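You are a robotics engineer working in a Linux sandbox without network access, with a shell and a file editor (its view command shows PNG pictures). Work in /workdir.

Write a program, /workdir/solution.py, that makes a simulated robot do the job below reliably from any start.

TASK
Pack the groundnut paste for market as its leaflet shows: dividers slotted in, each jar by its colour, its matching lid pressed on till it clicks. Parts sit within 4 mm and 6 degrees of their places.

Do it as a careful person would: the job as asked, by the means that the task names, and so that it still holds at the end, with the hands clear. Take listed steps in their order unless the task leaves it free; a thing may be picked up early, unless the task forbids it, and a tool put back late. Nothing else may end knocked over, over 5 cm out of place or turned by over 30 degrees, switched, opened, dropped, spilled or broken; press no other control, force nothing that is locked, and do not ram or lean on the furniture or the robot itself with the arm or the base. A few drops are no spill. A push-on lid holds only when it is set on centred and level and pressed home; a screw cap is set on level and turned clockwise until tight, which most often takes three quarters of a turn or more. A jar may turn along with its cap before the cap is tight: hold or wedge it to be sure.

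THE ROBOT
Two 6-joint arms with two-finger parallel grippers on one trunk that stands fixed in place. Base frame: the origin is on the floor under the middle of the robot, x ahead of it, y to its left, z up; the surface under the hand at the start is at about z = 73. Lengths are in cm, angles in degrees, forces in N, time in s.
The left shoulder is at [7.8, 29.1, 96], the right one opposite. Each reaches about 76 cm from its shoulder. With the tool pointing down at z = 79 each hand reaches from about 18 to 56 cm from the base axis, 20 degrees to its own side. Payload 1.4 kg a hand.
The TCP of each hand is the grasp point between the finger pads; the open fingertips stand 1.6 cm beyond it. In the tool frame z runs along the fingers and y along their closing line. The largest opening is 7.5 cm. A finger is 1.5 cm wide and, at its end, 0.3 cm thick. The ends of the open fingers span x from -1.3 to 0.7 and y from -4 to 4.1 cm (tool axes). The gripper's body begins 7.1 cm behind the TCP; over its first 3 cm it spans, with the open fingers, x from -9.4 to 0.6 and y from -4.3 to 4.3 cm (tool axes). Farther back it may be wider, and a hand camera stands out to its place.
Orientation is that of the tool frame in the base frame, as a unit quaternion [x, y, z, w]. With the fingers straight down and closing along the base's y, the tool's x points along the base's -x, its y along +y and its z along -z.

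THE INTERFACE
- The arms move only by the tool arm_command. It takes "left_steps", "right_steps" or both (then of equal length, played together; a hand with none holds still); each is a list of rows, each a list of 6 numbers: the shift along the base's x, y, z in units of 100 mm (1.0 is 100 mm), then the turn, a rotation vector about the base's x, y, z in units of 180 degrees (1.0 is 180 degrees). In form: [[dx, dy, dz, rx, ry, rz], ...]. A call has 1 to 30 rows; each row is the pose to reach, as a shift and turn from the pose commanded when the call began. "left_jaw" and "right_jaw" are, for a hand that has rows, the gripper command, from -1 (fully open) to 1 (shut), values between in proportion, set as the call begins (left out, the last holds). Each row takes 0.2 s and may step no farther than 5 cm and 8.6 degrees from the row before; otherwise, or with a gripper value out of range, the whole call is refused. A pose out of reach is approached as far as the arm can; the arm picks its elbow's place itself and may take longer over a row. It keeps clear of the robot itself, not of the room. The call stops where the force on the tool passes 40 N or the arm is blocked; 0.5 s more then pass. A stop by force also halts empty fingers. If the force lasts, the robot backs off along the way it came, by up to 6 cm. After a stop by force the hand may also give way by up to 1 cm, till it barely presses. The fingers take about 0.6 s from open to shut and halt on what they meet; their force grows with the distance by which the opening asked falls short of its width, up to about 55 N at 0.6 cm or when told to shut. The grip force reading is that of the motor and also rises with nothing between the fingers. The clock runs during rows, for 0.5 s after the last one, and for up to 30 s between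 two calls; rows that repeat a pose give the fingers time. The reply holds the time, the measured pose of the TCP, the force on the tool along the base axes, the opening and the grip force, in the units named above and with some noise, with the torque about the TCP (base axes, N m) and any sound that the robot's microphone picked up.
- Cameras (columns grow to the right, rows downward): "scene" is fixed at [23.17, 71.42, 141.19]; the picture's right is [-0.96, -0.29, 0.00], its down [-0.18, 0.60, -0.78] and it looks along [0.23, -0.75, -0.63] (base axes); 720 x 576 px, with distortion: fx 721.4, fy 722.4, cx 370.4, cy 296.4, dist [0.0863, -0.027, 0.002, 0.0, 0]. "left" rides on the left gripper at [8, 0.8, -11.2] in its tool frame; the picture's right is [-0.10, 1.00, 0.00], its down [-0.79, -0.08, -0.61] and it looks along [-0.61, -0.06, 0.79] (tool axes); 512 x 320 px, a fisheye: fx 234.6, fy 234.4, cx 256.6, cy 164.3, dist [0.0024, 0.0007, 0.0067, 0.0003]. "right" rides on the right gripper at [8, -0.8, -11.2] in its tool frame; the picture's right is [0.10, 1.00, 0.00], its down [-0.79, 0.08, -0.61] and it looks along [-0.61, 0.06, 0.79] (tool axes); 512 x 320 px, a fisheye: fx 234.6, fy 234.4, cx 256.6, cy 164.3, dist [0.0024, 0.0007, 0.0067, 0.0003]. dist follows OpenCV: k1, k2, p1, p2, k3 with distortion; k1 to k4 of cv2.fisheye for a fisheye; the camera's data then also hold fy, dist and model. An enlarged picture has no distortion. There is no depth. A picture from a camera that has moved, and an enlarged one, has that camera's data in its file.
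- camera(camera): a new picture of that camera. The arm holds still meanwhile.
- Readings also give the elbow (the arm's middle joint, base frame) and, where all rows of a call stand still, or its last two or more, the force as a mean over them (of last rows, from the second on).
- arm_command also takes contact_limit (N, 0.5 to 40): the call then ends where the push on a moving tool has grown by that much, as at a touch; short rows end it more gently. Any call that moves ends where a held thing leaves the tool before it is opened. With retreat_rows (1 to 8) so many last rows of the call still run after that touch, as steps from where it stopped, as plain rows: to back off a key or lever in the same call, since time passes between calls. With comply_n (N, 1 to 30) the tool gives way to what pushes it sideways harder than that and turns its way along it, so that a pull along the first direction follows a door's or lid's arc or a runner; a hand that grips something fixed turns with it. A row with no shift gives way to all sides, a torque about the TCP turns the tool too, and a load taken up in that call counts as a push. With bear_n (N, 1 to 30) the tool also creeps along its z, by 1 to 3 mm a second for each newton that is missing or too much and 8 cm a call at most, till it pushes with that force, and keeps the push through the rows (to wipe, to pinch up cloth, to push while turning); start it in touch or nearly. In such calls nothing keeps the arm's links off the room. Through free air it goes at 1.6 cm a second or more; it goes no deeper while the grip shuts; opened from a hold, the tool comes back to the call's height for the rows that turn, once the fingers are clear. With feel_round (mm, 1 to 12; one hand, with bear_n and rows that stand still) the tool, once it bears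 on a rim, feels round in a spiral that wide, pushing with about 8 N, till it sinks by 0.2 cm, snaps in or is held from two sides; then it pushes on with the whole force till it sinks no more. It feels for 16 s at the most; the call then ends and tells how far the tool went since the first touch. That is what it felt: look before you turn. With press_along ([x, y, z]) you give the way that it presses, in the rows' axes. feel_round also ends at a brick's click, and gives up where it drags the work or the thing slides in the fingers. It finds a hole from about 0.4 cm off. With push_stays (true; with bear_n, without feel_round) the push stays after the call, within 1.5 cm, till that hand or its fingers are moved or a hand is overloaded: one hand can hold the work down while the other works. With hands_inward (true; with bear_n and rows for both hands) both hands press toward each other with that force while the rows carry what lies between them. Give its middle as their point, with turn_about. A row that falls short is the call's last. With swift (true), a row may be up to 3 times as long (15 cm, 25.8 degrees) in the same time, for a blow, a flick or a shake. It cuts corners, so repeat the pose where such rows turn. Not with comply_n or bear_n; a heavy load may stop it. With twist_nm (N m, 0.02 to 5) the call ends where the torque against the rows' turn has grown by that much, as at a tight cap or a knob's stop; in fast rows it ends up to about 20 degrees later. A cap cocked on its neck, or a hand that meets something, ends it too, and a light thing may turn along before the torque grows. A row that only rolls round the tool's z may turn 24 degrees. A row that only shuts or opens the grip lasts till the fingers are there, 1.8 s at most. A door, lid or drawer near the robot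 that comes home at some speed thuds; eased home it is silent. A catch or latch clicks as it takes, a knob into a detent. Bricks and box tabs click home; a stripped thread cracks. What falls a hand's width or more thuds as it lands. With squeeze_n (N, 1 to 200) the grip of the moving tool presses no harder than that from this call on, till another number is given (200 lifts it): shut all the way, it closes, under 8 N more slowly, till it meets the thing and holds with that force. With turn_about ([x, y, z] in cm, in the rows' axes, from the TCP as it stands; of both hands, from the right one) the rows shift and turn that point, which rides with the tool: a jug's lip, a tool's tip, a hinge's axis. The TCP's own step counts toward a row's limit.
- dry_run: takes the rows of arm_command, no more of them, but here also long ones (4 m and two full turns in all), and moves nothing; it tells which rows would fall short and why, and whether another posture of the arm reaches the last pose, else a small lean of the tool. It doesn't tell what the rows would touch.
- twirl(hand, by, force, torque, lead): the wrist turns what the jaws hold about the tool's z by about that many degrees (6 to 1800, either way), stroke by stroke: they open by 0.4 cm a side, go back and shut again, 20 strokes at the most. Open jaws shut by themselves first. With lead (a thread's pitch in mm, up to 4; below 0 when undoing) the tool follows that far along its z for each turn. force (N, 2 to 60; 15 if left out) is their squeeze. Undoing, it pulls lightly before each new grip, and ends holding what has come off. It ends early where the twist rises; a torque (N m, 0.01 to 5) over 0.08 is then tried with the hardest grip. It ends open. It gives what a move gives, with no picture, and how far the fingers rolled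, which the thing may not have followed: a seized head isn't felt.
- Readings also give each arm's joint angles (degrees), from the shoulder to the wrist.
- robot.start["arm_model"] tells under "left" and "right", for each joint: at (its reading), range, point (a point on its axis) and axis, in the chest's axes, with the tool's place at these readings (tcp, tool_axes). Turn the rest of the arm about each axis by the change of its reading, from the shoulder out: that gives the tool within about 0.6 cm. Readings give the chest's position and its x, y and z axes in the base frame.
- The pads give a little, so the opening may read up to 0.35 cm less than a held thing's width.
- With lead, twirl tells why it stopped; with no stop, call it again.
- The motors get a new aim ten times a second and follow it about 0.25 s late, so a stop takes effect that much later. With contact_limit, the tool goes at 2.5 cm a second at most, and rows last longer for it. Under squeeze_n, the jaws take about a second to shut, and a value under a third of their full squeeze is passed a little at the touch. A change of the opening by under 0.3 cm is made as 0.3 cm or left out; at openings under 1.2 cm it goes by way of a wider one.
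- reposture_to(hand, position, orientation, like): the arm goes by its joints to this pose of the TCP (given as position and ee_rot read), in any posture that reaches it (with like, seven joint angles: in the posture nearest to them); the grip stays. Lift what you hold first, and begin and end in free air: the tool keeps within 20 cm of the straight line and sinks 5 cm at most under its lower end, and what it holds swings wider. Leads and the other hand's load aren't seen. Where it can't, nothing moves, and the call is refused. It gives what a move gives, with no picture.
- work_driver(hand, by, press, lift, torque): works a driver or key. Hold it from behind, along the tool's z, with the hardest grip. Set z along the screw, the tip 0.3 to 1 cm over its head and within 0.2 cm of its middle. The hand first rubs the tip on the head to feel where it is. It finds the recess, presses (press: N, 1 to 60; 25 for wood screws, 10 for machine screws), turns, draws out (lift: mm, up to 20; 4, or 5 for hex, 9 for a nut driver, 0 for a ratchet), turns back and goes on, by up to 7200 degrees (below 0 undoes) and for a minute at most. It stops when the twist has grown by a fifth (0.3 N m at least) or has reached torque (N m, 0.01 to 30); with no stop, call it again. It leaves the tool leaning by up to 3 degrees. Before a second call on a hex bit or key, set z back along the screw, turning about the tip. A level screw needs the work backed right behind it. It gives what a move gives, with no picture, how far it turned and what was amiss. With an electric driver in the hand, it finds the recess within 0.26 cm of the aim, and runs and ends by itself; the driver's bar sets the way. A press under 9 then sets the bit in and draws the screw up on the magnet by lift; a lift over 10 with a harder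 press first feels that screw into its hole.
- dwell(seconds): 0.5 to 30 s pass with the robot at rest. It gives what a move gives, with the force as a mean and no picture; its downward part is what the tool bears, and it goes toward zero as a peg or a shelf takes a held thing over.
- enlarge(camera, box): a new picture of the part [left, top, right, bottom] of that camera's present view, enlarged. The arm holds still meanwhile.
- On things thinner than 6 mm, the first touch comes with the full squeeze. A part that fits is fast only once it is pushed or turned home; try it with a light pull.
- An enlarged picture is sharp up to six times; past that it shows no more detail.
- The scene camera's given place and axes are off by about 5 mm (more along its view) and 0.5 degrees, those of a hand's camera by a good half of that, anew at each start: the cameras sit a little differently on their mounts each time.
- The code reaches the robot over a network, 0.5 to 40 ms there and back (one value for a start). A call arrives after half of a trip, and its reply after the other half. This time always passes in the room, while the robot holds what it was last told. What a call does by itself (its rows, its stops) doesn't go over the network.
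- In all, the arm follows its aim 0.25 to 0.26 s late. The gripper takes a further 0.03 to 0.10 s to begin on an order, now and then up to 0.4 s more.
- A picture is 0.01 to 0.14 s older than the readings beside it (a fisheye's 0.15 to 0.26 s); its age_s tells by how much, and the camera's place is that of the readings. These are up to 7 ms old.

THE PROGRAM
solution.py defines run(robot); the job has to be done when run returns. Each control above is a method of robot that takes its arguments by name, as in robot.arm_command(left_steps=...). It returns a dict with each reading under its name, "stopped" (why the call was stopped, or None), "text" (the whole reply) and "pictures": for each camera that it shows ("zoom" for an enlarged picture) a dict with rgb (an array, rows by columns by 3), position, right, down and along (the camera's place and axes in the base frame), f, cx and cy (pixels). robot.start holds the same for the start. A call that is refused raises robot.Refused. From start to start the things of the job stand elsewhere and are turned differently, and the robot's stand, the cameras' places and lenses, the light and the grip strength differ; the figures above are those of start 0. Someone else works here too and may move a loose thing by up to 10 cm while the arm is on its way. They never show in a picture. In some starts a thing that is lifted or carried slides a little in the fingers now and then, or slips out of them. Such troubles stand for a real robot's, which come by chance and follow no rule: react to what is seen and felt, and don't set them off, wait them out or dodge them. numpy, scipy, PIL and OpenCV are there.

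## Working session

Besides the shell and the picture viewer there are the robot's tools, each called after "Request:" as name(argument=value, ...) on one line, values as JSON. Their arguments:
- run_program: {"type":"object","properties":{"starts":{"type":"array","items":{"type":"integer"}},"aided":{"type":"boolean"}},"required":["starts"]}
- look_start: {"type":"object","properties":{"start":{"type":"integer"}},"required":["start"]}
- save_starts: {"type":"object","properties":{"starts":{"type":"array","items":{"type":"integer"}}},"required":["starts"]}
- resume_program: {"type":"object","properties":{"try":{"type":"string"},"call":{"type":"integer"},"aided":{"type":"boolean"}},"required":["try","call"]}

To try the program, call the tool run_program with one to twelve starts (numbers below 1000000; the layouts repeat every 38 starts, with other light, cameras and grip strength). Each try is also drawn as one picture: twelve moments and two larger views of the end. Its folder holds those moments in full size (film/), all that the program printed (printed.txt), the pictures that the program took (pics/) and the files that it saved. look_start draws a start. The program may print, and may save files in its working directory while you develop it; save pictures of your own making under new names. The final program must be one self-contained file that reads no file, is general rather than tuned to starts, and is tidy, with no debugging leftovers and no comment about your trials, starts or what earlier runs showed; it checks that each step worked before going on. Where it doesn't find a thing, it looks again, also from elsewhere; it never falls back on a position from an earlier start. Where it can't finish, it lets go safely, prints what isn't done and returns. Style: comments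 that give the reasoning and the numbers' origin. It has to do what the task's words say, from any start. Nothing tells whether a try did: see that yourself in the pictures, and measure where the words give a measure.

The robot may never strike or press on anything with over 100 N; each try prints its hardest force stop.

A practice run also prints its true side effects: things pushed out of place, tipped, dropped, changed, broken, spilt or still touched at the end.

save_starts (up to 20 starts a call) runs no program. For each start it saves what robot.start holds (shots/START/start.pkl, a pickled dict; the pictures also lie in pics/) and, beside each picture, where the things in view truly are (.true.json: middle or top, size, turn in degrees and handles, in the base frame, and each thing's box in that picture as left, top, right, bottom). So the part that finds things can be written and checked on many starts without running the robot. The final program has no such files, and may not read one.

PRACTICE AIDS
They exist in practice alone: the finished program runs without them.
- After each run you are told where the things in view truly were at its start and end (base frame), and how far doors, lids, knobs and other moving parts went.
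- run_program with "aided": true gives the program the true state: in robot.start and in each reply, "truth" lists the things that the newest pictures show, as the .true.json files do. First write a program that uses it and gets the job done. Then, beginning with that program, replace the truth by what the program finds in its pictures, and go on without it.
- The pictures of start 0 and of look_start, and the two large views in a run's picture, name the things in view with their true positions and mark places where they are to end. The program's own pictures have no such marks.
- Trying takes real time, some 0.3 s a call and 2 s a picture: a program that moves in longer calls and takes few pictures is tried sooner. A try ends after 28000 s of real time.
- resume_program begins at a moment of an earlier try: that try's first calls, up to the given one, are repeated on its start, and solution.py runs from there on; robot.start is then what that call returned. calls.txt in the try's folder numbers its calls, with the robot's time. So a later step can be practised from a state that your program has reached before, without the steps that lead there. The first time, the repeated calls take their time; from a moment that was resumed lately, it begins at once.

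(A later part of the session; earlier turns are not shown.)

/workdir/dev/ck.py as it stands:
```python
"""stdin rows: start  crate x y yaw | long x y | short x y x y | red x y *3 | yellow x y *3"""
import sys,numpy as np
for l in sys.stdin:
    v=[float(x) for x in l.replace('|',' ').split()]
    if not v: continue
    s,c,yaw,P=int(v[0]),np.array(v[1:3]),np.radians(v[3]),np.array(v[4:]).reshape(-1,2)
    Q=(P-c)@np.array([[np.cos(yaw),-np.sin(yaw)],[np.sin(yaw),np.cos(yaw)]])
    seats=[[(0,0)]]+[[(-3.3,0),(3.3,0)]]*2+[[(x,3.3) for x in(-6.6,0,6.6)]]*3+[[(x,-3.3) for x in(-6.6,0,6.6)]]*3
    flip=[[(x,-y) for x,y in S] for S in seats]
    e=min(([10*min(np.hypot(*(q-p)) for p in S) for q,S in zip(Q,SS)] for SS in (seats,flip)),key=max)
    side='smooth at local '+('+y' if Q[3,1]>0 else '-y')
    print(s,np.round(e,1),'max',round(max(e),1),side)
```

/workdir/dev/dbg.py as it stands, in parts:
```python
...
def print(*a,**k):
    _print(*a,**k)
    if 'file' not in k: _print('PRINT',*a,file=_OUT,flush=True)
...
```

Request:
run_program(starts=[366,367,368,369,370,371,372,373,374,375,376,377])

```text
start 366: the program ran to its end; ended at 2054 s after 997 calls; force stops 0; side effects: none; picture: runs/069_start366/film.png
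truly, at the start (base frame, cm): market crate middle [59.5, 4.3, 75.3], turned 161.0 degrees; long divider middle [40.5, 7.9, 75.6], turned -79.0 degrees; short divider middle [32.2, 6.3, 75.6], turned -79.0 degrees; short divider middle [36.3, 7.1, 75.6], turned -79.0 degrees; smooth paste jar middle [65.6, 24.5, 76.1], turned -103.0 degrees; smooth paste jar middle [54.5, 31.9, 76.1], turned -85.0 degrees; smooth paste jar middle [42.6, 23.1, 76.1], turned -71.0 degrees; crunchy paste jar middle [66.3, 33.1, 76.1], turned -162.0 degrees; crunchy paste jar middle [54.3, 19.3, 76.1], turned -7.0 degrees; crunchy paste jar middle [44.1, 32.8, 76.1], turned -66.0 degrees; jar lid middle [77.4, -18.4, 73.8], turned -131.0 degrees; jar lid middle [52.5, -11.5, 73.8], turned -8.0 degrees; jar lid middle [46.5, -23.4, 73.8], turned 159.0 degrees; jar lid middle [64.1, -13.2, 73.8], turned 42.0 degrees; jar lid middle [59.8, -22.2, 73.8], turned -21.0 degrees; jar lid middle [42.8, -11.1, 73.8], turned 100.0 degrees
truly, at the end (base frame, cm): market crate middle [55.6, 3.7, 75.3], turned 147.0 degrees; long divider middle [55.6, 3.8, 75.6], turned -33.0 degrees; short divider middle [58.3, 1.9, 75.6], turned -124.0 degrees; short divider middle [52.8, 5.6, 75.6], turned -123.0 degrees; smooth paste jar middle [62.9, 2.8, 76.9], turned -133.0 degrees; smooth paste jar middle [57.3, 6.6, 76.9], turned -74.0 degrees; smooth paste jar middle [51.8, 10.0, 76.9], turned -55.0 degrees; crunchy paste jar middle [59.3, -2.7, 76.9], turned 159.0 degrees; crunchy paste jar middle [48.2, 4.4, 76.9], turned 14.0 degrees; crunchy paste jar middle [53.7, 1.0, 76.9], turned -50.0 degrees; jar lid middle [51.8, 10.0, 79.6], turned -72.0 degrees; jar lid middle [62.9, 2.8, 79.6], turned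 -2.0 degrees; jar lid middle [57.3, 6.6, 79.6], turned -152.0 degrees; jar lid middle [59.3, -2.7, 79.6], turned 53.0 degrees; jar lid middle [48.2, 4.4, 79.6], turned 23.0 degrees; jar lid middle [53.7, 1.0, 79.6], turned 107.0 degrees
The crate is packed.

start 367: the program ran to its end; ended at 2001 s after 978 calls; force stops 0; side effects: none; picture: runs/069_start367/film.png
truly, at the start (base frame, cm): market crate middle [58.7, -4.7, 75.3], turned -171.0 degrees; long divider middle [40.2, -3.1, 75.6], turned -82.0 degrees; short divider middle [31.9, -4.2, 75.6], turned -82.0 degrees; short divider middle [36.1, -3.6, 75.6], turned -82.0 degrees; smooth paste jar middle [69.5, 9.6, 76.1], turned -110.0 degrees; smooth paste jar middle [58.4, 22.9, 76.1], turned -174.0 degrees; smooth paste jar middle [37.5, 12.1, 76.1], turned -89.0 degrees; crunchy paste jar middle [70.0, 19.5, 76.1], turned 23.0 degrees; crunchy paste jar middle [47.4, 10.9, 76.1], turned -111.0 degrees; crunchy paste jar middle [57.8, 13.8, 76.1], turned -76.0 degrees; jar lid middle [63.7, -31.6, 73.8], turned 39.0 degrees; jar lid middle [57.0, -20.2, 73.8], turned 18.0 degrees; jar lid middle [35.6, -33.9, 73.8], turned 28.0 degrees; jar lid middle [66.7, -19.9, 73.8], turned 165.0 degrees; jar lid middle [49.0, -31.2, 73.8], turned 143.0 degrees; jar lid middle [40.9, -18.3, 73.8], turned -175.0 degrees
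truly, at the end (base frame, cm): market crate middle [55.3, -5.6, 75.3], turned -158.0 degrees; long divider middle [55.3, -5.7, 75.6], turned -158.0 degrees; short divider middle [58.3, -4.4, 75.6], turned -68.0 degrees; short divider middle [52.2, -6.9, 75.6], turned -68.0 degrees; smooth paste jar middle [60.4, -0.2, 76.9], turned -127.0 degrees; smooth paste jar middle [48.1, -5.0, 76.9], turned 170.0 degrees; smooth paste jar middle [53.9, -2.6, 76.9], turned -82.0 degrees; crunchy paste jar middle [62.6, -6.2, 76.9], turned -12.0 degrees; crunchy paste jar middle [56.5, -8.7, 76.9], turned -171.0 degrees; crunchy paste jar middle [50.3, -11.3, 76.9], turned -80.0 degrees; jar lid middle [60.4, -0.2, 79.6], turned 98.0 degrees; jar lid middle [53.9, -2.6, 79.6], turned 39.0 degrees; jar lid middle [48.1, -5.0, 79.6], turned 3.0 degrees; jar lid middle [62.6, -6.2, 79.6], turned 180.0 degrees; jar lid middle [56.5, -8.7, 79.6], turned 169.0 degrees; jar lid middle [50.3, -11.3, 79.7], turned -168.0 degrees
Trouble: the yellow jar is not where it was.
The crate is packed.

start 368: the program ran to its end; ended at 2463 s after 1224 calls; force stops 0; side effects: none; picture: runs/069_start368/film.png
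truly, at the start (base frame, cm): market crate middle [61.5, 6.5, 75.3], turned -90.0 degrees; long divider middle [48.4, 5.7, 75.6], turned -97.0 degrees; short divider middle [40.1, 6.7, 75.6], turned -97.0 degrees; short divider middle [44.3, 6.2, 75.6], turned -97.0 degrees; smooth paste jar middle [75.5, 12.2, 76.1], turned -71.0 degrees; smooth paste jar middle [56.9, 29.6, 76.1], turned -80.0 degrees; smooth paste jar middle [41.1, 23.3, 76.1], turned 37.0 degrees; crunchy paste jar middle [70.9, 28.3, 76.1], turned 150.0 degrees; crunchy paste jar middle [60.4, 22.0, 76.1], turned 92.0 degrees; crunchy paste jar middle [40.4, 33.3, 76.1], turned 86.0 degrees; jar lid middle [70.6, -20.4, 73.8], turned -146.0 degrees; jar lid middle [63.0, -11.6, 73.8], turned -10.0 degrees; jar lid middle [45.0, -24.3, 73.8], turned 77.0 degrees; jar lid middle [75.0, -2.7, 73.8], turned 90.0 degrees; jar lid middle [56.7, -24.2, 73.8], turned 68.0 degrees; jar lid middle [50.5, -10.0, 73.8], turned -50.0 degrees
truly, at the end (base frame, cm): market crate middle [58.0, 5.5, 75.3], turned -75.0 degrees; long divider middle [57.9, 5.5, 75.6], turned -75.0 degrees; short divider middle [58.8, 2.3, 75.6], turned -165.0 degrees; short divider middle [57.1, 8.7, 75.6], turned 15.0 degrees; smooth paste jar middle [56.5, -1.7, 76.9], turned -63.0 degrees; smooth paste jar middle [54.7, 4.7, 76.9], turned -110.0 degrees; smooth paste jar middle [53.0, 11.2, 76.9], turned 13.0 degrees; crunchy paste jar middle [62.9, 0.0, 76.9], turned 172.0 degrees; crunchy paste jar middle [59.5, 12.7, 76.9], turned 70.0 degrees; crunchy paste jar middle [61.2, 6.5, 76.9], turned -30.0 degrees; jar lid middle [53.0, 11.2, 79.6], turned -121.0 degrees; jar lid middle [54.7, 4.7, 79.6], turned -12.0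 degrees; jar lid middle [56.5, -1.7, 79.6], turned 99.0 degrees; jar lid middle [62.9, 0.0, 79.7], turned 84.0 degrees; jar lid middle [59.5, 12.7, 79.6], turned 119.0 degrees; jar lid middle [61.2, 6.5, 79.6], turned -40.0 degrees
The crate is packed.

start 369: the program ran to its end; ended at 1873 s after 934 calls; force stops 0; side effects: none; picture: runs/069_start369/film.png
truly, at the start (base frame, cm): market crate middle [50.1, 2.5, 75.3], turned 0.0 degrees; long divider middle [31.5, 3.5, 75.6], turned -92.0 degrees; short divider middle [23.1, 3.7, 75.6], turned -92.0 degrees; short divider middle [27.3, 3.6, 75.6], turned -92.0 degrees; smooth paste jar middle [56.9, 16.0, 76.1], turned -122.0 degrees; smooth paste jar middle [49.5, 26.8, 76.1], turned -80.0 degrees; smooth paste jar middle [37.4, 16.0, 76.1], turned -96.0 degrees; crunchy paste jar middle [58.5, 25.7, 76.1], turned 71.0 degrees; crunchy paste jar middle [45.3, 14.6, 76.1], turned -87.0 degrees; crunchy paste jar middle [28.0, 24.3, 76.1], turned 125.0 degrees; jar lid middle [57.7, -26.9, 73.8], turned 150.0 degrees; jar lid middle [46.5, -12.6, 73.8], turned -28.0 degrees; jar lid middle [31.8, -25.1, 73.8], turned 65.0 degrees; jar lid middle [58.1, -15.3, 73.8], turned -88.0 degrees; jar lid middle [43.1, -23.2, 73.8], turned -149.0 degrees; jar lid middle [36.9, -12.8, 73.8], turned -149.0 degrees
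truly, at the end (base frame, cm): market crate middle [51.5, 2.2, 75.3], turned 1.0 degrees; long divider middle [51.5, 2.3, 75.6], turned 1.0 degrees; short divider middle [48.3, 2.2, 75.6], turned -89.0 degrees; short divider middle [54.9, 2.4, 75.6], turned -89.0 degrees; smooth paste jar middle [51.7, -1.0, 76.9], turned -145.0 degrees; smooth paste jar middle [45.0, -1.1, 76.9], turned -121.0 degrees; smooth paste jar middle [58.2, -1.0, 76.9], turned -112.0 degrees; crunchy paste jar middle [51.4, 5.5, 76.9], turned 25.0 degrees; crunchy paste jar middle [44.9, 5.3, 76.9], turned -112.0 degrees; crunchy paste jar middle [58.2, 5.6, 76.9], turned 13.0 degrees; jar lid middle [51.7, -1.0, 79.6], turned 180.0 degrees; jar lid middle [58.2, -1.0, 79.6], turned -15.0 degrees; jar lid middle [45.0, -1.1, 79.6], turned 28.0 degrees; jar lid middle [44.9, 5.3, 79.6], turned -61.0 degrees; jar lid middle [58.2, 5.6, 79.6], turned -86.0 degrees; jar lid middle [51.4, 5.5, 79.6], turned -123.0 degrees
The crate is packed.

start 370: the program ran to its end; ended at 1706 s after 856 calls; force stops 0; side effects: none; picture: runs/069_start370/film.png
truly, at the start (base frame, cm): market crate middle [46.8, 0.9, 75.3], turned -93.0 degrees; long divider middle [31.8, 1.8, 75.6], turned -83.0 degrees; short divider middle [23.4, 0.8, 75.6], turned -83.0 degrees; short divider middle [27.6, 1.3, 75.6], turned -83.0 degrees; smooth paste jar middle [53.3, 17.4, 76.1], turned -119.0 degrees; smooth paste jar middle [48.1, 27.9, 76.1], turned 23.0 degrees; smooth paste jar middle [33.0, 17.9, 76.1], turned -60.0 degrees; crunchy paste jar middle [57.4, 30.4, 76.1], turned 105.0 degrees; crunchy paste jar middle [41.5, 18.6, 76.1], turned -99.0 degrees; crunchy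 paste jar middle [32.2, 27.0, 76.1], turned -44.0 degrees; jar lid middle [69.0, -21.3, 73.8], turned -49.0 degrees; jar lid middle [43.5, -16.8, 73.8], turned 0.0 degrees; jar lid middle [36.0, -26.9, 73.8], turned -135.0 degrees; jar lid middle [52.6, -16.6, 73.8], turned -158.0 degrees; jar lid middle [54.6, -25.3, 73.8], turned 11.0 degrees; jar lid middle [33.7, -16.6, 73.8], turned 29.0 degrees
truly, at the end (base frame, cm): market crate middle [44.4, 2.3, 75.3], turned -93.0 degrees; long divider middle [44.5, 2.2, 75.6], turned -93.0 degrees; short divider middle [44.6, 5.5, 75.6], turned -3.0 degrees; short divider middle [44.3, -1.1, 75.6], turned -3.0 degrees; smooth paste jar middle [41.4, 9.0, 76.9], turned -151.0 degrees; smooth paste jar middle [40.8, -4.2, 76.9], turned -24.0 degrees; smooth paste jar middle [41.3, 2.3, 76.9], turned -82.0 degrees; crunchy paste jar middle [47.4, -4.6, 76.9], turned 53.0 degrees; crunchy paste jar middle [48.0, 8.8, 76.9], turned -125.0 degrees; crunchy paste jar middle [47.7, 1.9, 76.9], turned -83.0 degrees; jar lid middle [41.4, 9.0, 79.6], turned -24.0 degrees; jar lid middle [41.3, 2.3, 79.6], turned 24.0 degrees; jar lid middle [40.8, -4.2, 79.6], turned -105.0 degrees; jar lid middle [47.7, 1.9, 79.6], turned -136.0 degrees; jar lid middle [47.4, -4.6, 79.6], turned 38.0 degrees; jar lid middle [48.0, 8.8, 79.6], turned 41.0 degrees
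The crate is packed.

start 371: the program ran to its end; ended at 1749 s after 861 calls; force stops 0; side effects: none; picture: runs/069_start371/film.png
truly, at the start (base frame, cm): market crate middle [46.1, -3.4, 75.3], turned -89.0 degrees; long divider middle [34.4, -8.3, 75.6], turned -97.0 degrees; short divider middle [26.1, -7.3, 75.6], turned -97.0 degrees; short divider middle [30.2, -7.8, 75.6], turned -97.0 degrees; smooth paste jar middle [52.9, 12.7, 76.1], turned -107.0 degrees; smooth paste jar middle [44.5, 21.9, 76.1], turned -85.0 degrees; smooth paste jar middle [29.7, 9.1, 76.1], turned -55.0 degrees; crunchy paste jar middle [53.5, 21.7, 76.1], turned -105.0 degrees; crunchy paste jar middle [40.1, 11.7, 76.1], turned -90.0 degrees; crunchy paste jar middle [33.7, 18.8, 76.1], turned -91.0 degrees; jar lid middle [58.4, -30.2, 73.8], turned -59.0 degrees; jar lid middle [49.4, -20.4, 73.8], turned -98.0 degrees; jar lid middle [28.8, -35.4, 73.8], turned 168.0 degrees; jar lid middle [57.9, -19.8, 73.8], turned 44.0 degrees; jar lid middle [47.8, -29.5, 73.8], turned -74.0 degrees; jar lid middle [26.0, -23.3, 73.8], turned -34.0 degrees
truly, at the end (base frame, cm): market crate middle [44.9, -3.2, 75.3], turned -91.0 degrees; long divider middle [45.0, -3.2, 75.6], turned -91.0 degrees; short divider middle [44.9, -6.6, 75.6], turned 179.0 degrees; short divider middle [45.0, 0.1, 75.6], turned -1.0 degrees; smooth paste jar middle [41.4, -9.7, 76.9], turned -142.0 degrees; smooth paste jar middle [41.4, -3.0, 76.9], turned -105.0 degrees; smooth paste jar middle [41.7, 3.3, 76.9], turned -74.0 degrees; crunchy paste jar middle [48.3, -3.4, 76.9], turned -150.0 degrees; crunchy paste jar middle [48.1, -9.9, 76.9], turned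 -94.0 degrees; crunchy paste jar middle [48.4, 3.3, 76.9], turned -122.0 degrees; jar lid middle [41.4, -3.0, 79.6], turned -67.0 degrees; jar lid middle [41.7, 3.3, 79.6], turned -98.0 degrees; jar lid middle [41.4, -9.7, 79.6], turned 155.0 degrees; jar lid middle [48.3, -3.4, 79.6], turned 9.0 degrees; jar lid middle [48.1, -9.9, 79.6], turned -30.0 degrees; jar lid middle [48.4, 3.3, 79.6], turned 0.0 degrees
Trouble: the left arm was stopped: stopped in row 6 (left hand): the held thing left the tool; the commanded pose is now the measured one.
The crate is packed.

start 372: the program ran to its end; ended at 2068 s after 1037 calls; force stops 0; side effects: none; picture: runs/069_start372/film.png
truly, at the start (base frame, cm): market crate middle [56.6, 11.2, 75.3], turned -84.0 degrees; long divider middle [41.7, 11.3, 75.6], turned -75.0 degrees; short divider middle [33.6, 9.1, 75.6], turned -75.0 degrees; short divider middle [37.6, 10.2, 75.6], turned -75.0 degrees; smooth paste jar middle [63.2, 29.3, 76.1], turned -96.0 degrees; smooth paste jar middle [54.5, 36.9, 76.1], turned -85.0 degrees; smooth paste jar middle [45.0, 28.2, 76.1], turned -57.0 degrees; crunchy paste jar middle [67.0, 40.1, 76.1], turned -2.0 degrees; crunchy paste jar middle [53.4, 28.8, 76.1], turned 88.0 degrees; crunchy paste jar middle [40.7, 37.3, 76.1], turned -67.0 degrees; jar lid middle [71.2, -17.9, 73.8], turned 69.0 degrees; jar lid middle [57.5, -6.0, 73.8], turned -177.0 degrees; jar lid middle [35.3, -12.4, 73.8], turned 127.0 degrees; jar lid middle [69.1, -6.7, 73.8], turned -18.0 degrees; jar lid middle [50.1, -14.6, 73.8], turned 11.0 degrees; jar lid middle [40.4, -3.1, 73.8], turned -9.0 degrees
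truly, at the end (base frame, cm): market crate middle [53.0, 11.8, 75.3], turned -85.0 degrees; long divider middle [53.0, 11.7, 75.6], turned -85.0 degrees; short divider middle [53.3, 8.5, 75.6], turned 5.0 degrees; short divider middle [52.7, 15.0, 75.6], turned 5.0 degrees; smooth paste jar middle [49.2, 18.1, 76.9], turned -132.0 degrees; smooth paste jar middle [50.2, 4.7, 76.9], turned -119.0 degrees; smooth paste jar middle [49.8, 11.4, 76.9], turned -76.0 degrees; crunchy paste jar middle [56.9, 5.4, 76.9], turned -35.0 degrees; crunchy paste jar middle [55.6, 18.7, 76.9], turned 46.0 degrees; crunchy paste jar middle [56.3, 12.2, 76.9], turned -125.0 degrees; jar lid middle [49.2, 18.1, 79.6], turned 131.0 degrees; jar lid middle [50.2, 4.7, 79.6], turned -162.0 degrees; jar lid middle [49.8, 11.4, 79.6], turned 161.0 degrees; jar lid middle [56.9, 5.4, 79.6], turned 11.0 degrees; jar lid middle [56.3, 12.2, 79.6], turned 50.0 degrees; jar lid middle [55.6, 18.7, 79.6], turned -1.0 degrees
Trouble: the red jar is not where it was.
The crate is packed.

start 373: the program ran to its end; ended at 2028 s after 1049 calls; force stops 0; side effects: none; picture: runs/069_start373/film.png
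truly, at the start (base frame, cm): market crate middle [56.5, 6.5, 75.3], turned -90.0 degrees; long divider middle [39.4, 6.0, 75.6], turned -91.0 degrees; short divider middle [31.0, 6.2, 75.6], turned -91.0 degrees; short divider middle [35.2, 6.1, 75.6], turned -91.0 degrees; smooth paste jar middle [67.2, 23.6, 76.1], turned -102.0 degrees; smooth paste jar middle [50.8, 32.3, 76.1], turned 35.0 degrees; smooth paste jar middle [43.0, 22.0, 76.1], turned -62.0 degrees; crunchy paste jar middle [60.0, 32.5, 76.1], turned -99.0 degrees; crunchy paste jar middle [54.8, 22.2, 76.1], turned -78.0 degrees; crunchy paste jar middle [36.2, 31.2, 76.1], turned 70.0 degrees; jar lid middle [69.0, -14.5, 73.8], turned 74.0 degrees; jar lid middle [53.9, -9.6, 73.8], turned 23.0 degrees; jar lid middle [42.4, -18.7, 73.8], turned 33.0 degrees; jar lid middle [69.5, 1.7, 73.8], turned 6.0 degrees; jar lid middle [60.3, -23.6, 73.8], turned -19.0 degrees; jar lid middle [35.0, -9.3, 73.8], turned 1.0 degrees
truly, at the end (base frame, cm): market crate middle [52.4, 8.0, 75.3], turned -89.0 degrees; long divider middle [52.3, 8.1, 75.6], turned -89.0 degrees; short divider middle [52.4, 4.8, 75.6], turned 1.0 degrees; short divider middle [52.4, 11.4, 75.6], turned 1.0 degrees; smooth paste jar middle [48.9, 14.7, 76.9], turned -132.0 degrees; smooth paste jar middle [49.2, 1.4, 76.9], turned -12.0 degrees; smooth paste jar middle [49.1, 8.0, 76.9], turned -78.0 degrees; crunchy paste jar middle [55.9, 1.4, 76.9], turned -139.0 degrees; crunchy paste jar middle [55.9, 8.0, 76.9], turned -73.0 degrees; crunchy paste jar middle [55.6, 14.8, 76.9], turned 21.0 degrees; jar lid middle [48.9, 14.7, 79.6], turned 144.0 degrees; jar lid middle [49.2, 1.4, 79.6], turned 5.0 degrees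; jar lid middle [49.1, 8.0, 79.6], turned 87.0 degrees; jar lid middle [55.9, 8.0, 79.6], turned 44.0 degrees; jar lid middle [55.9, 1.4, 79.6], turned 5.0 degrees; jar lid middle [55.6, 14.8, 79.6], turned 35.0 degrees
Trouble: the red lid is not where it was.
Trouble: the yellow lid is not where it was.
The crate is packed.

start 374: the program ran to its end; ended at 1820 s after 910 calls; force stops 0; side effects: none; picture: runs/069_start374/film.png
truly, at the start (base frame, cm): market crate middle [46.2, -10.0, 75.3], turned -88.0 degrees; long divider middle [30.0, -15.5, 75.6], turned -95.0 degrees; short divider middle [21.6, -14.7, 75.6], turned -95.0 degrees; short divider middle [25.8, -15.1, 75.6], turned -95.0 degrees; smooth paste jar middle [59.5, 5.6, 76.1], turned 116.0 degrees; smooth paste jar middle [42.9, 16.6, 76.1], turned -85.0 degrees; smooth paste jar middle [40.8, 6.2, 76.1], turned -35.0 degrees; crunchy paste jar middle [55.0, 16.2, 76.1], turned 0.0 degrees; crunchy paste jar middle [51.1, 6.0, 76.1], turned -8.0 degrees; crunchy paste jar middle [28.3, 7.5, 76.1], turned 157.0 degrees; jar lid middle [54.8, -39.9, 73.8], turned -72.0 degrees; jar lid middle [46.5, -25.3, 73.8], turned 1.0 degrees; jar lid middle [37.3, -37.2, 73.8], turned 136.0 degrees; jar lid middle [59.4, -23.7, 73.8], turned 34.0 degrees; jar lid middle [45.6, -37.0, 73.8], turned -94.0 degrees; jar lid middle [36.6, -25.5, 73.8], turned 0.0 degrees
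truly, at the end (base frame, cm): market crate middle [43.3, -11.2, 75.3], turned -87.0 degrees; long divider middle [43.3, -11.2, 75.6], turned -87.0 degrees; short divider middle [43.1, -7.9, 75.6], turned -177.0 degrees; short divider middle [43.6, -14.5, 75.6], turned -177.0 degrees; smooth paste jar middle [40.4, -18.2, 76.9], turned 99.0 degrees; smooth paste jar middle [39.6, -4.8, 76.9], turned -129.0 degrees; smooth paste jar middle [40.0, -11.4, 76.9], turned -53.0 degrees; crunchy paste jar middle [46.3, -4.4, 76.9], turned -31.0 degrees; crunchy paste jar middle [46.5, -11.2, 76.9], turned -21.0 degrees; crunchy paste jar middle [46.9, -17.5, 76.9], turned 139.0 degrees; jar lid middle [40.4, -18.2, 79.6], turned -59.0 degrees; jar lid middle [40.0, -11.4, 79.6], turned 113.0 degrees; jar lid middle [39.6, -4.8, 79.6], turned 100.0 degrees; jar lid middle [46.3, -4.4, 79.6], turned -13.0 degrees; jar lid middle [46.9, -17.5, 79.6], turned -62.0 degrees; jar lid middle [46.5, -11.2, 79.6], turned -9.0 degrees
Trouble: the left arm was stopped: out of reach.
The crate is packed.

start 375: the program ran to its end; ended at 2377 s after 1174 calls; force stops 0; side effects: none; picture: runs/069_start375/film.png
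truly, at the start (base frame, cm): market crate middle [60.3, 6.0, 75.3], turned -85.0 degrees; long divider middle [46.5, 5.1, 75.6], turned -79.0 degrees; short divider middle [38.2, 3.6, 75.6], turned -79.0 degrees; short divider middle [42.4, 4.4, 75.6], turned -79.0 degrees; smooth paste jar middle [68.6, 23.4, 76.1], turned 94.0 degrees; smooth paste jar middle [54.5, 31.9, 76.1], turned -85.0 degrees; smooth paste jar middle [43.4, 20.5, 76.1], turned 12.0 degrees; crunchy paste jar middle [63.3, 32.3, 76.1], turned -60.0 degrees; crunchy paste jar middle [54.8, 23.0, 76.1], turned -73.0 degrees; crunchy paste jar middle [35.5, 31.0, 76.1], turned -46.0 degrees; jar lid middle [77.1, -16.5, 73.8], turned -49.0 degrees; jar lid middle [54.3, -10.3, 73.8], turned 6.0 degrees; jar lid middle [36.1, -14.7, 73.8], turned -167.0 degrees; jar lid middle [67.9, -11.6, 73.8], turned -4.0 degrees; jar lid middle [56.0, -20.8, 73.8], turned 149.0 degrees; jar lid middle [45.8, -13.4, 73.8], turned -20.0 degrees
truly, at the end (base frame, cm): market crate middle [59.6, 9.7, 75.3], turned -77.0 degrees; long divider middle [59.6, 9.7, 75.6], turned -77.0 degrees; short divider middle [58.9, 12.9, 75.6], turned 13.0 degrees; short divider middle [60.3, 6.5, 75.6], turned 13.0 degrees; smooth paste jar middle [57.8, 2.5, 76.9], turned 73.0 degrees; smooth paste jar middle [56.3, 8.8, 76.9], turned -115.0 degrees; smooth paste jar middle [54.9, 15.4, 76.9], turned -1.0 degrees; crunchy paste jar middle [64.2, 4.1, 76.9], turned -91.0 degrees; crunchy paste jar middle [61.4, 16.9, 76.9], turned -68.0 degrees; crunchy paste jar middle [62.7, 10.5, 76.9], turned -77.0 degrees; jar lid middle [54.9, 15.4, 79.6], turned -9.0 degrees; jar lid middle [57.8, 2.5, 79.6], turned 21.0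 degrees; jar lid middle [56.3, 8.8, 79.6], turned -136.0 degrees; jar lid middle [61.4, 16.9, 79.6], turned 34.0 degrees; jar lid middle [62.7, 10.5, 79.6], turned -161.0 degrees; jar lid middle [64.2, 4.1, 79.6], turned 3.0 degrees
Trouble: the crate is not where it was.
The crate is packed.

start 376: the program ran to its end; ended at 1784 s after 895 calls; force stops 0; side effects: none; picture: runs/069_start376/film.png
truly, at the start (base frame, cm): market crate middle [44.6, 1.6, 75.3], turned -89.0 degrees; long divider middle [33.7, 0.3, 75.6], turned -89.0 degrees; short divider middle [25.3, 0.1, 75.6], turned -89.0 degrees; short divider middle [29.5, 0.2, 75.6], turned -89.0 degrees; smooth paste jar middle [59.1, 15.2, 76.1], turned 41.0 degrees; smooth paste jar middle [42.9, 26.7, 76.1], turned -86.0 degrees; smooth paste jar middle [30.1, 16.0, 76.1], turned -39.0 degrees; crunchy paste jar middle [56.1, 24.5, 76.1], turned -112.0 degrees; crunchy paste jar middle [43.2, 17.8, 76.1], turned -98.0 degrees; crunchy paste jar middle [34.7, 25.1, 76.1], turned -160.0 degrees; jar lid middle [56.3, -26.5, 73.8], turned 11.0 degrees; jar lid middle [54.0, -15.4, 73.8], turned -14.0 degrees; jar lid middle [35.1, -25.5, 73.8], turned 174.0 degrees; jar lid middle [58.3, 0.0, 73.8], turned 31.0 degrees; jar lid middle [44.9, -20.9, 73.8], turned -26.0 degrees; jar lid middle [31.9, -17.3, 73.8], turned -69.0 degrees
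truly, at the end (base frame, cm): market crate middle [43.2, 2.0, 75.3], turned -91.0 degrees; long divider middle [43.2, 2.0, 75.6], turned -91.0 degrees; short divider middle [43.3, 5.3, 75.6], turned -1.0 degrees; short divider middle [43.1, -1.2, 75.6], turned 179.0 degrees; smooth paste jar middle [40.0, 8.7, 76.9], turned 19.0 degrees; smooth paste jar middle [39.7, -4.6, 76.9], turned -119.0 degrees; smooth paste jar middle [39.8, 2.2, 76.9], turned -59.0 degrees; crunchy paste jar middle [46.4, 1.9, 76.9], turned -148.0 degrees; crunchy paste jar middle [46.6, 8.6, 76.9], turned -129.0 degrees; crunchy paste jar middle [46.4, -4.8, 76.9], turned 162.0 degrees; jar lid middle [39.7, -4.6, 79.6], turned -13.0 degrees; jar lid middle [40.0, 8.7, 79.6], turned 17.0 degrees; jar lid middle [39.8, 2.2, 79.6], turned -170.0 degrees; jar lid middle [46.6, 8.6, 79.6], turned 19.0 degrees; jar lid middle [46.4, -4.8, 79.6], turned -72.0 degrees; jar lid middle [46.4, 1.9, 79.6], turned -55.0 degrees
The crate is packed.

start 377: the program ran to its end; ended at 2568 s after 1336 calls; force stops 0; side effects: none; picture: runs/069_start377/film.png
truly, at the start (base frame, cm): market crate middle [51.5, 6.5, 75.3], turned -90.0 degrees; long divider middle [35.6, 0.1, 75.6], turned -88.0 degrees; short divider middle [27.2, -0.2, 75.6], turned -88.0 degrees; short divider middle [31.4, -0.1, 75.6], turned -88.0 degrees; smooth paste jar middle [62.7, 23.2, 76.1], turned -132.0 degrees; smooth paste jar middle [50.9, 31.7, 76.1], turned -85.0 degrees; smooth paste jar middle [38.2, 18.1, 76.1], turned 156.0 degrees; crunchy paste jar middle [65.0, 32.3, 76.1], turned 33.0 degrees; crunchy paste jar middle [47.5, 23.2, 76.1], turned -9.0 degrees; crunchy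 paste jar middle [36.6, 30.2, 76.1], turned 107.0 degrees; jar lid middle [57.3, -20.7, 73.8], turned -13.0 degrees; jar lid middle [53.2, -11.5, 73.8], turned -6.0 degrees; jar lid middle [34.4, -20.3, 73.8], turned 148.0 degrees; jar lid middle [63.9, -5.4, 73.8], turned -94.0 degrees; jar lid middle [49.1, -20.4, 73.8], turned 8.0 degrees; jar lid middle [43.2, -11.9, 73.8], turned 14.0 degrees
truly, at the end (base frame, cm): market crate middle [49.4, 7.6, 75.3], turned -90.0 degrees; long divider middle [49.3, 7.6, 75.6], turned -90.0 degrees; short divider middle [49.3, 4.3, 75.6], turned 0.0 degrees; short divider middle [49.4, 10.9, 75.6], turned 0.0 degrees; smooth paste jar middle [45.9, 14.3, 76.9], turned -160.0 degrees; smooth paste jar middle [46.1, 7.5, 76.9], turned -127.0 degrees; smooth paste jar middle [46.0, 1.0, 76.9], turned 146.0 degrees; crunchy paste jar middle [52.6, 1.0, 76.9], turned -16.0 degrees; crunchy paste jar middle [52.6, 7.6, 76.9], turned -50.0 degrees; crunchy paste jar middle [52.5, 14.1, 76.9], turned 52.0 degrees; jar lid middle [45.9, 14.3, 79.6], turned 50.0 degrees; jar lid middle [46.0, 1.0, 79.6], turned -49.0 degrees; jar lid middle [46.1, 7.5, 79.6], turned -119.0 degrees; jar lid middle [52.5, 14.1, 79.7], turned -43.0 degrees; jar lid middle [52.6, 1.0, 79.6], turned 21.0 degrees; jar lid middle [52.6, 7.6, 79.6], turned 4.0 degrees
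Trouble: the yellow jar is not where it was.
Trouble: the left arm was stopped: stopped in row 6 (left hand): the held thing left the tool; the commanded pose is now the measured one.
Trouble: the yellow lid has turned in the fingers.
The crate is packed.
```

```bash
cd /workdir/dev; cat > d069.txt <<'E'
366 55.6 3.7 147 55.6 3.8 58.3 1.9 52.8 5.6 62.9 2.8 57.3 6.6 51.8 10.0 59.3 -2.7 48.2 4.4 53.7 1.0
367 55.3 -5.6 -158 55.3 -5.7 58.3 -4.4 52.2 -6.9 60.4 -0.2 48.1 -5.0 53.9 -2.6 62.6 -6.2 56.5 -8.7 50.3 -11.3
368 58.0 5.5 -75 57.9 5.5 58.8 2.3 57.1 8.7 56.5 -1.7 54.7 4.7 53.0 11.2 62.9 0.0 59.5 12.7 61.2 6.5
369 51.5 2.2 1 51.5 2.3 48.3 2.2 54.9 2.4 51.7 -1.0 45.0 -1.1 58.2 -1.0 51.4 5.5 44.9 5.3 58.2 5.6
370 44.4 2.3 -93 44.5 2.2 44.6 5.5 44.3 -1.1 41.4 9.0 40.8 -4.2 41.3 2.3 47.4 -4.6 48.0 8.8 47.7 1.9
371 44.9 -3.2 -91 45.0 -3.2 44.9 -6.6 45.0 0.1 41.4 -9.7 41.4 -3.0 41.7 3.3 48.3 -3.4 48.1 -9.9 48.4 3.3
372 53.0 11.8 -85 53.0 11.7 53.3 8.5 52.7 15.0 49.2 18.1 50.2 4.7 49.8 11.4 56.9 5.4 55.6 18.7 56.3 12.2
373 52.4 8.0 -89 52.3 8.1 52.4 4.8 52.4 11.4 48.9 14.7 49.2 1.4 49.1 8.0 55.9 1.4 55.9 8.0 55.6 14.8
374 43.3 -11.2 -87 43.3 -11.2 43.1 -7.9 43.6 -14.5 40.4 -18.2 39.6 -4.8 40.0 -11.4 46.3 -4.4 46.5 -11.2 46.9 -17.5
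375 59.6 9.7 -77 59.6 9.7 58.9 12.9 60.3 6.5 57.8 2.5 56.3 8.8 54.9 15.4 64.2 4.1 61.4 16.9 62.7 10.5
376 43.2 2.0 -91 43.2 2.0 43.3 5.3 43.1 -1.2 40.0 8.7 39.7 -4.6 39.8 2.2 46.4 1.9 46.6 8.6 46.4 -4.8
377 49.4 7.6 -90 49.3 7.6 49.3 4.3 49.4 10.9 45.9 14.3 46.1 7.5 46.0 1.0 52.6 1.0 52.6 7.6 52.5 14.1
E
python3 ck.py < d069.txt
python3 - <<'E'
import numpy as np
S={366:(59.5,4.3,161),367:(58.7,-4.7,-171),368:(61.5,6.5,-90),369:(50.1,2.5,0),370:(46.8,.9,-93),371:(46.1,-3.4,-89),372:(56.6,11.2,-84),373:(56.5,6.5,-90),374:(46.2,-10,-88),375:(60.3,6,-85),376:(44.6,1.6,-89),377:(51.5,6.5,-90)}
for l in open('/workdir/dev/d069.txt'):
    v=[float(x) for x in l.split()];s=S[int(v[0])]
    print(int(v[0]),'crate moved',round(np.hypot(v[1]-s[0],v[2]-s[1]),1),'cm',v[3]-s[2],'deg')
E
ls /workdir/runs/069_start377 /workdir/runs/069_start377/film
```

```text
366 [1.  0.7 1.1 0.8 1.6 0.9 0.5 1.4 1.2] max 1.6 smooth at local -y
367 [1.  0.7 0.8 2.5 1.6 1.7 0.6 0.5 2. ] max 2.5 smooth at local -y
368 [1.  0.6 0.5 0.4 1.2 2.1 0.2 0.4 1.5] max 2.1 smooth at local -y
369 [1.  1.1 1.7 1.7 1.2 0.5 0.4 1.  1.6] max 1.7 smooth at local -y
370 [1.4 1.  1.3 0.8 0.9 2.6 1.5 0.9 2.3] max 2.6 smooth at local -y
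371 [1.  1.2 0.4 0.9 2.5 1.6 1.7 0.5 0.9] max 2.5 smooth at local -y
372 [1.  0.2 0.9 0.6 2.5 1.4 1.2 1.2 1.1] max 2.5 smooth at local -y
373 [1.4 1.1 1.2 1.8 0.6 0.6 1.  2.1 1.4] max 2.1 smooth at local -y
374 [0.  0.3 1.3 2.4 0.6 0.3 0.6 2.  1.3] max 2.4 smooth at local -y
375 [0.  0.5 0.5 0.7 1.8 0.1 1.3 0.7 1.3] max 1.8 smooth at local -y
376 [0.  0.4 1.1 0.5 1.  1.7 1.1 0.6 1.4] max 1.7 smooth at local -y
377 [1.  1.  0.  2.2 1.  1.  1.  1.  2.2] max 2.2 smooth at local -y
366 crate moved 3.9 cm -14.0 deg
367 crate moved 3.5 cm 13.0 deg
368 crate moved 3.6 cm 15.0 deg
369 crate moved 1.4 cm 1.0 deg
370 crate moved 2.8 cm 0.0 deg
371 crate moved 1.2 cm -2.0 deg
372 crate moved 3.6 cm -1.0 deg
373 crate moved 4.4 cm 1.0 deg
374 crate moved 3.1 cm 1.0 deg
375 crate moved 3.8 cm 8.0 deg
376 crate moved 1.5 cm -2.0 deg
377 crate moved 2.4 cm 0.0 deg
/workdir/runs/069_start377:
calls.txt
film
film.png
pics
printed.txt
solution.py

/workdir/runs/069_start377/film:
00_0s.png
01_56s.png
02_149s.png
03_241s.png
04_384s.png
05_602s.png
06_927s.png
07_1147s.png
08_1417s.png
09_1741s.png
10_2145s.png
11_2568s.png
```

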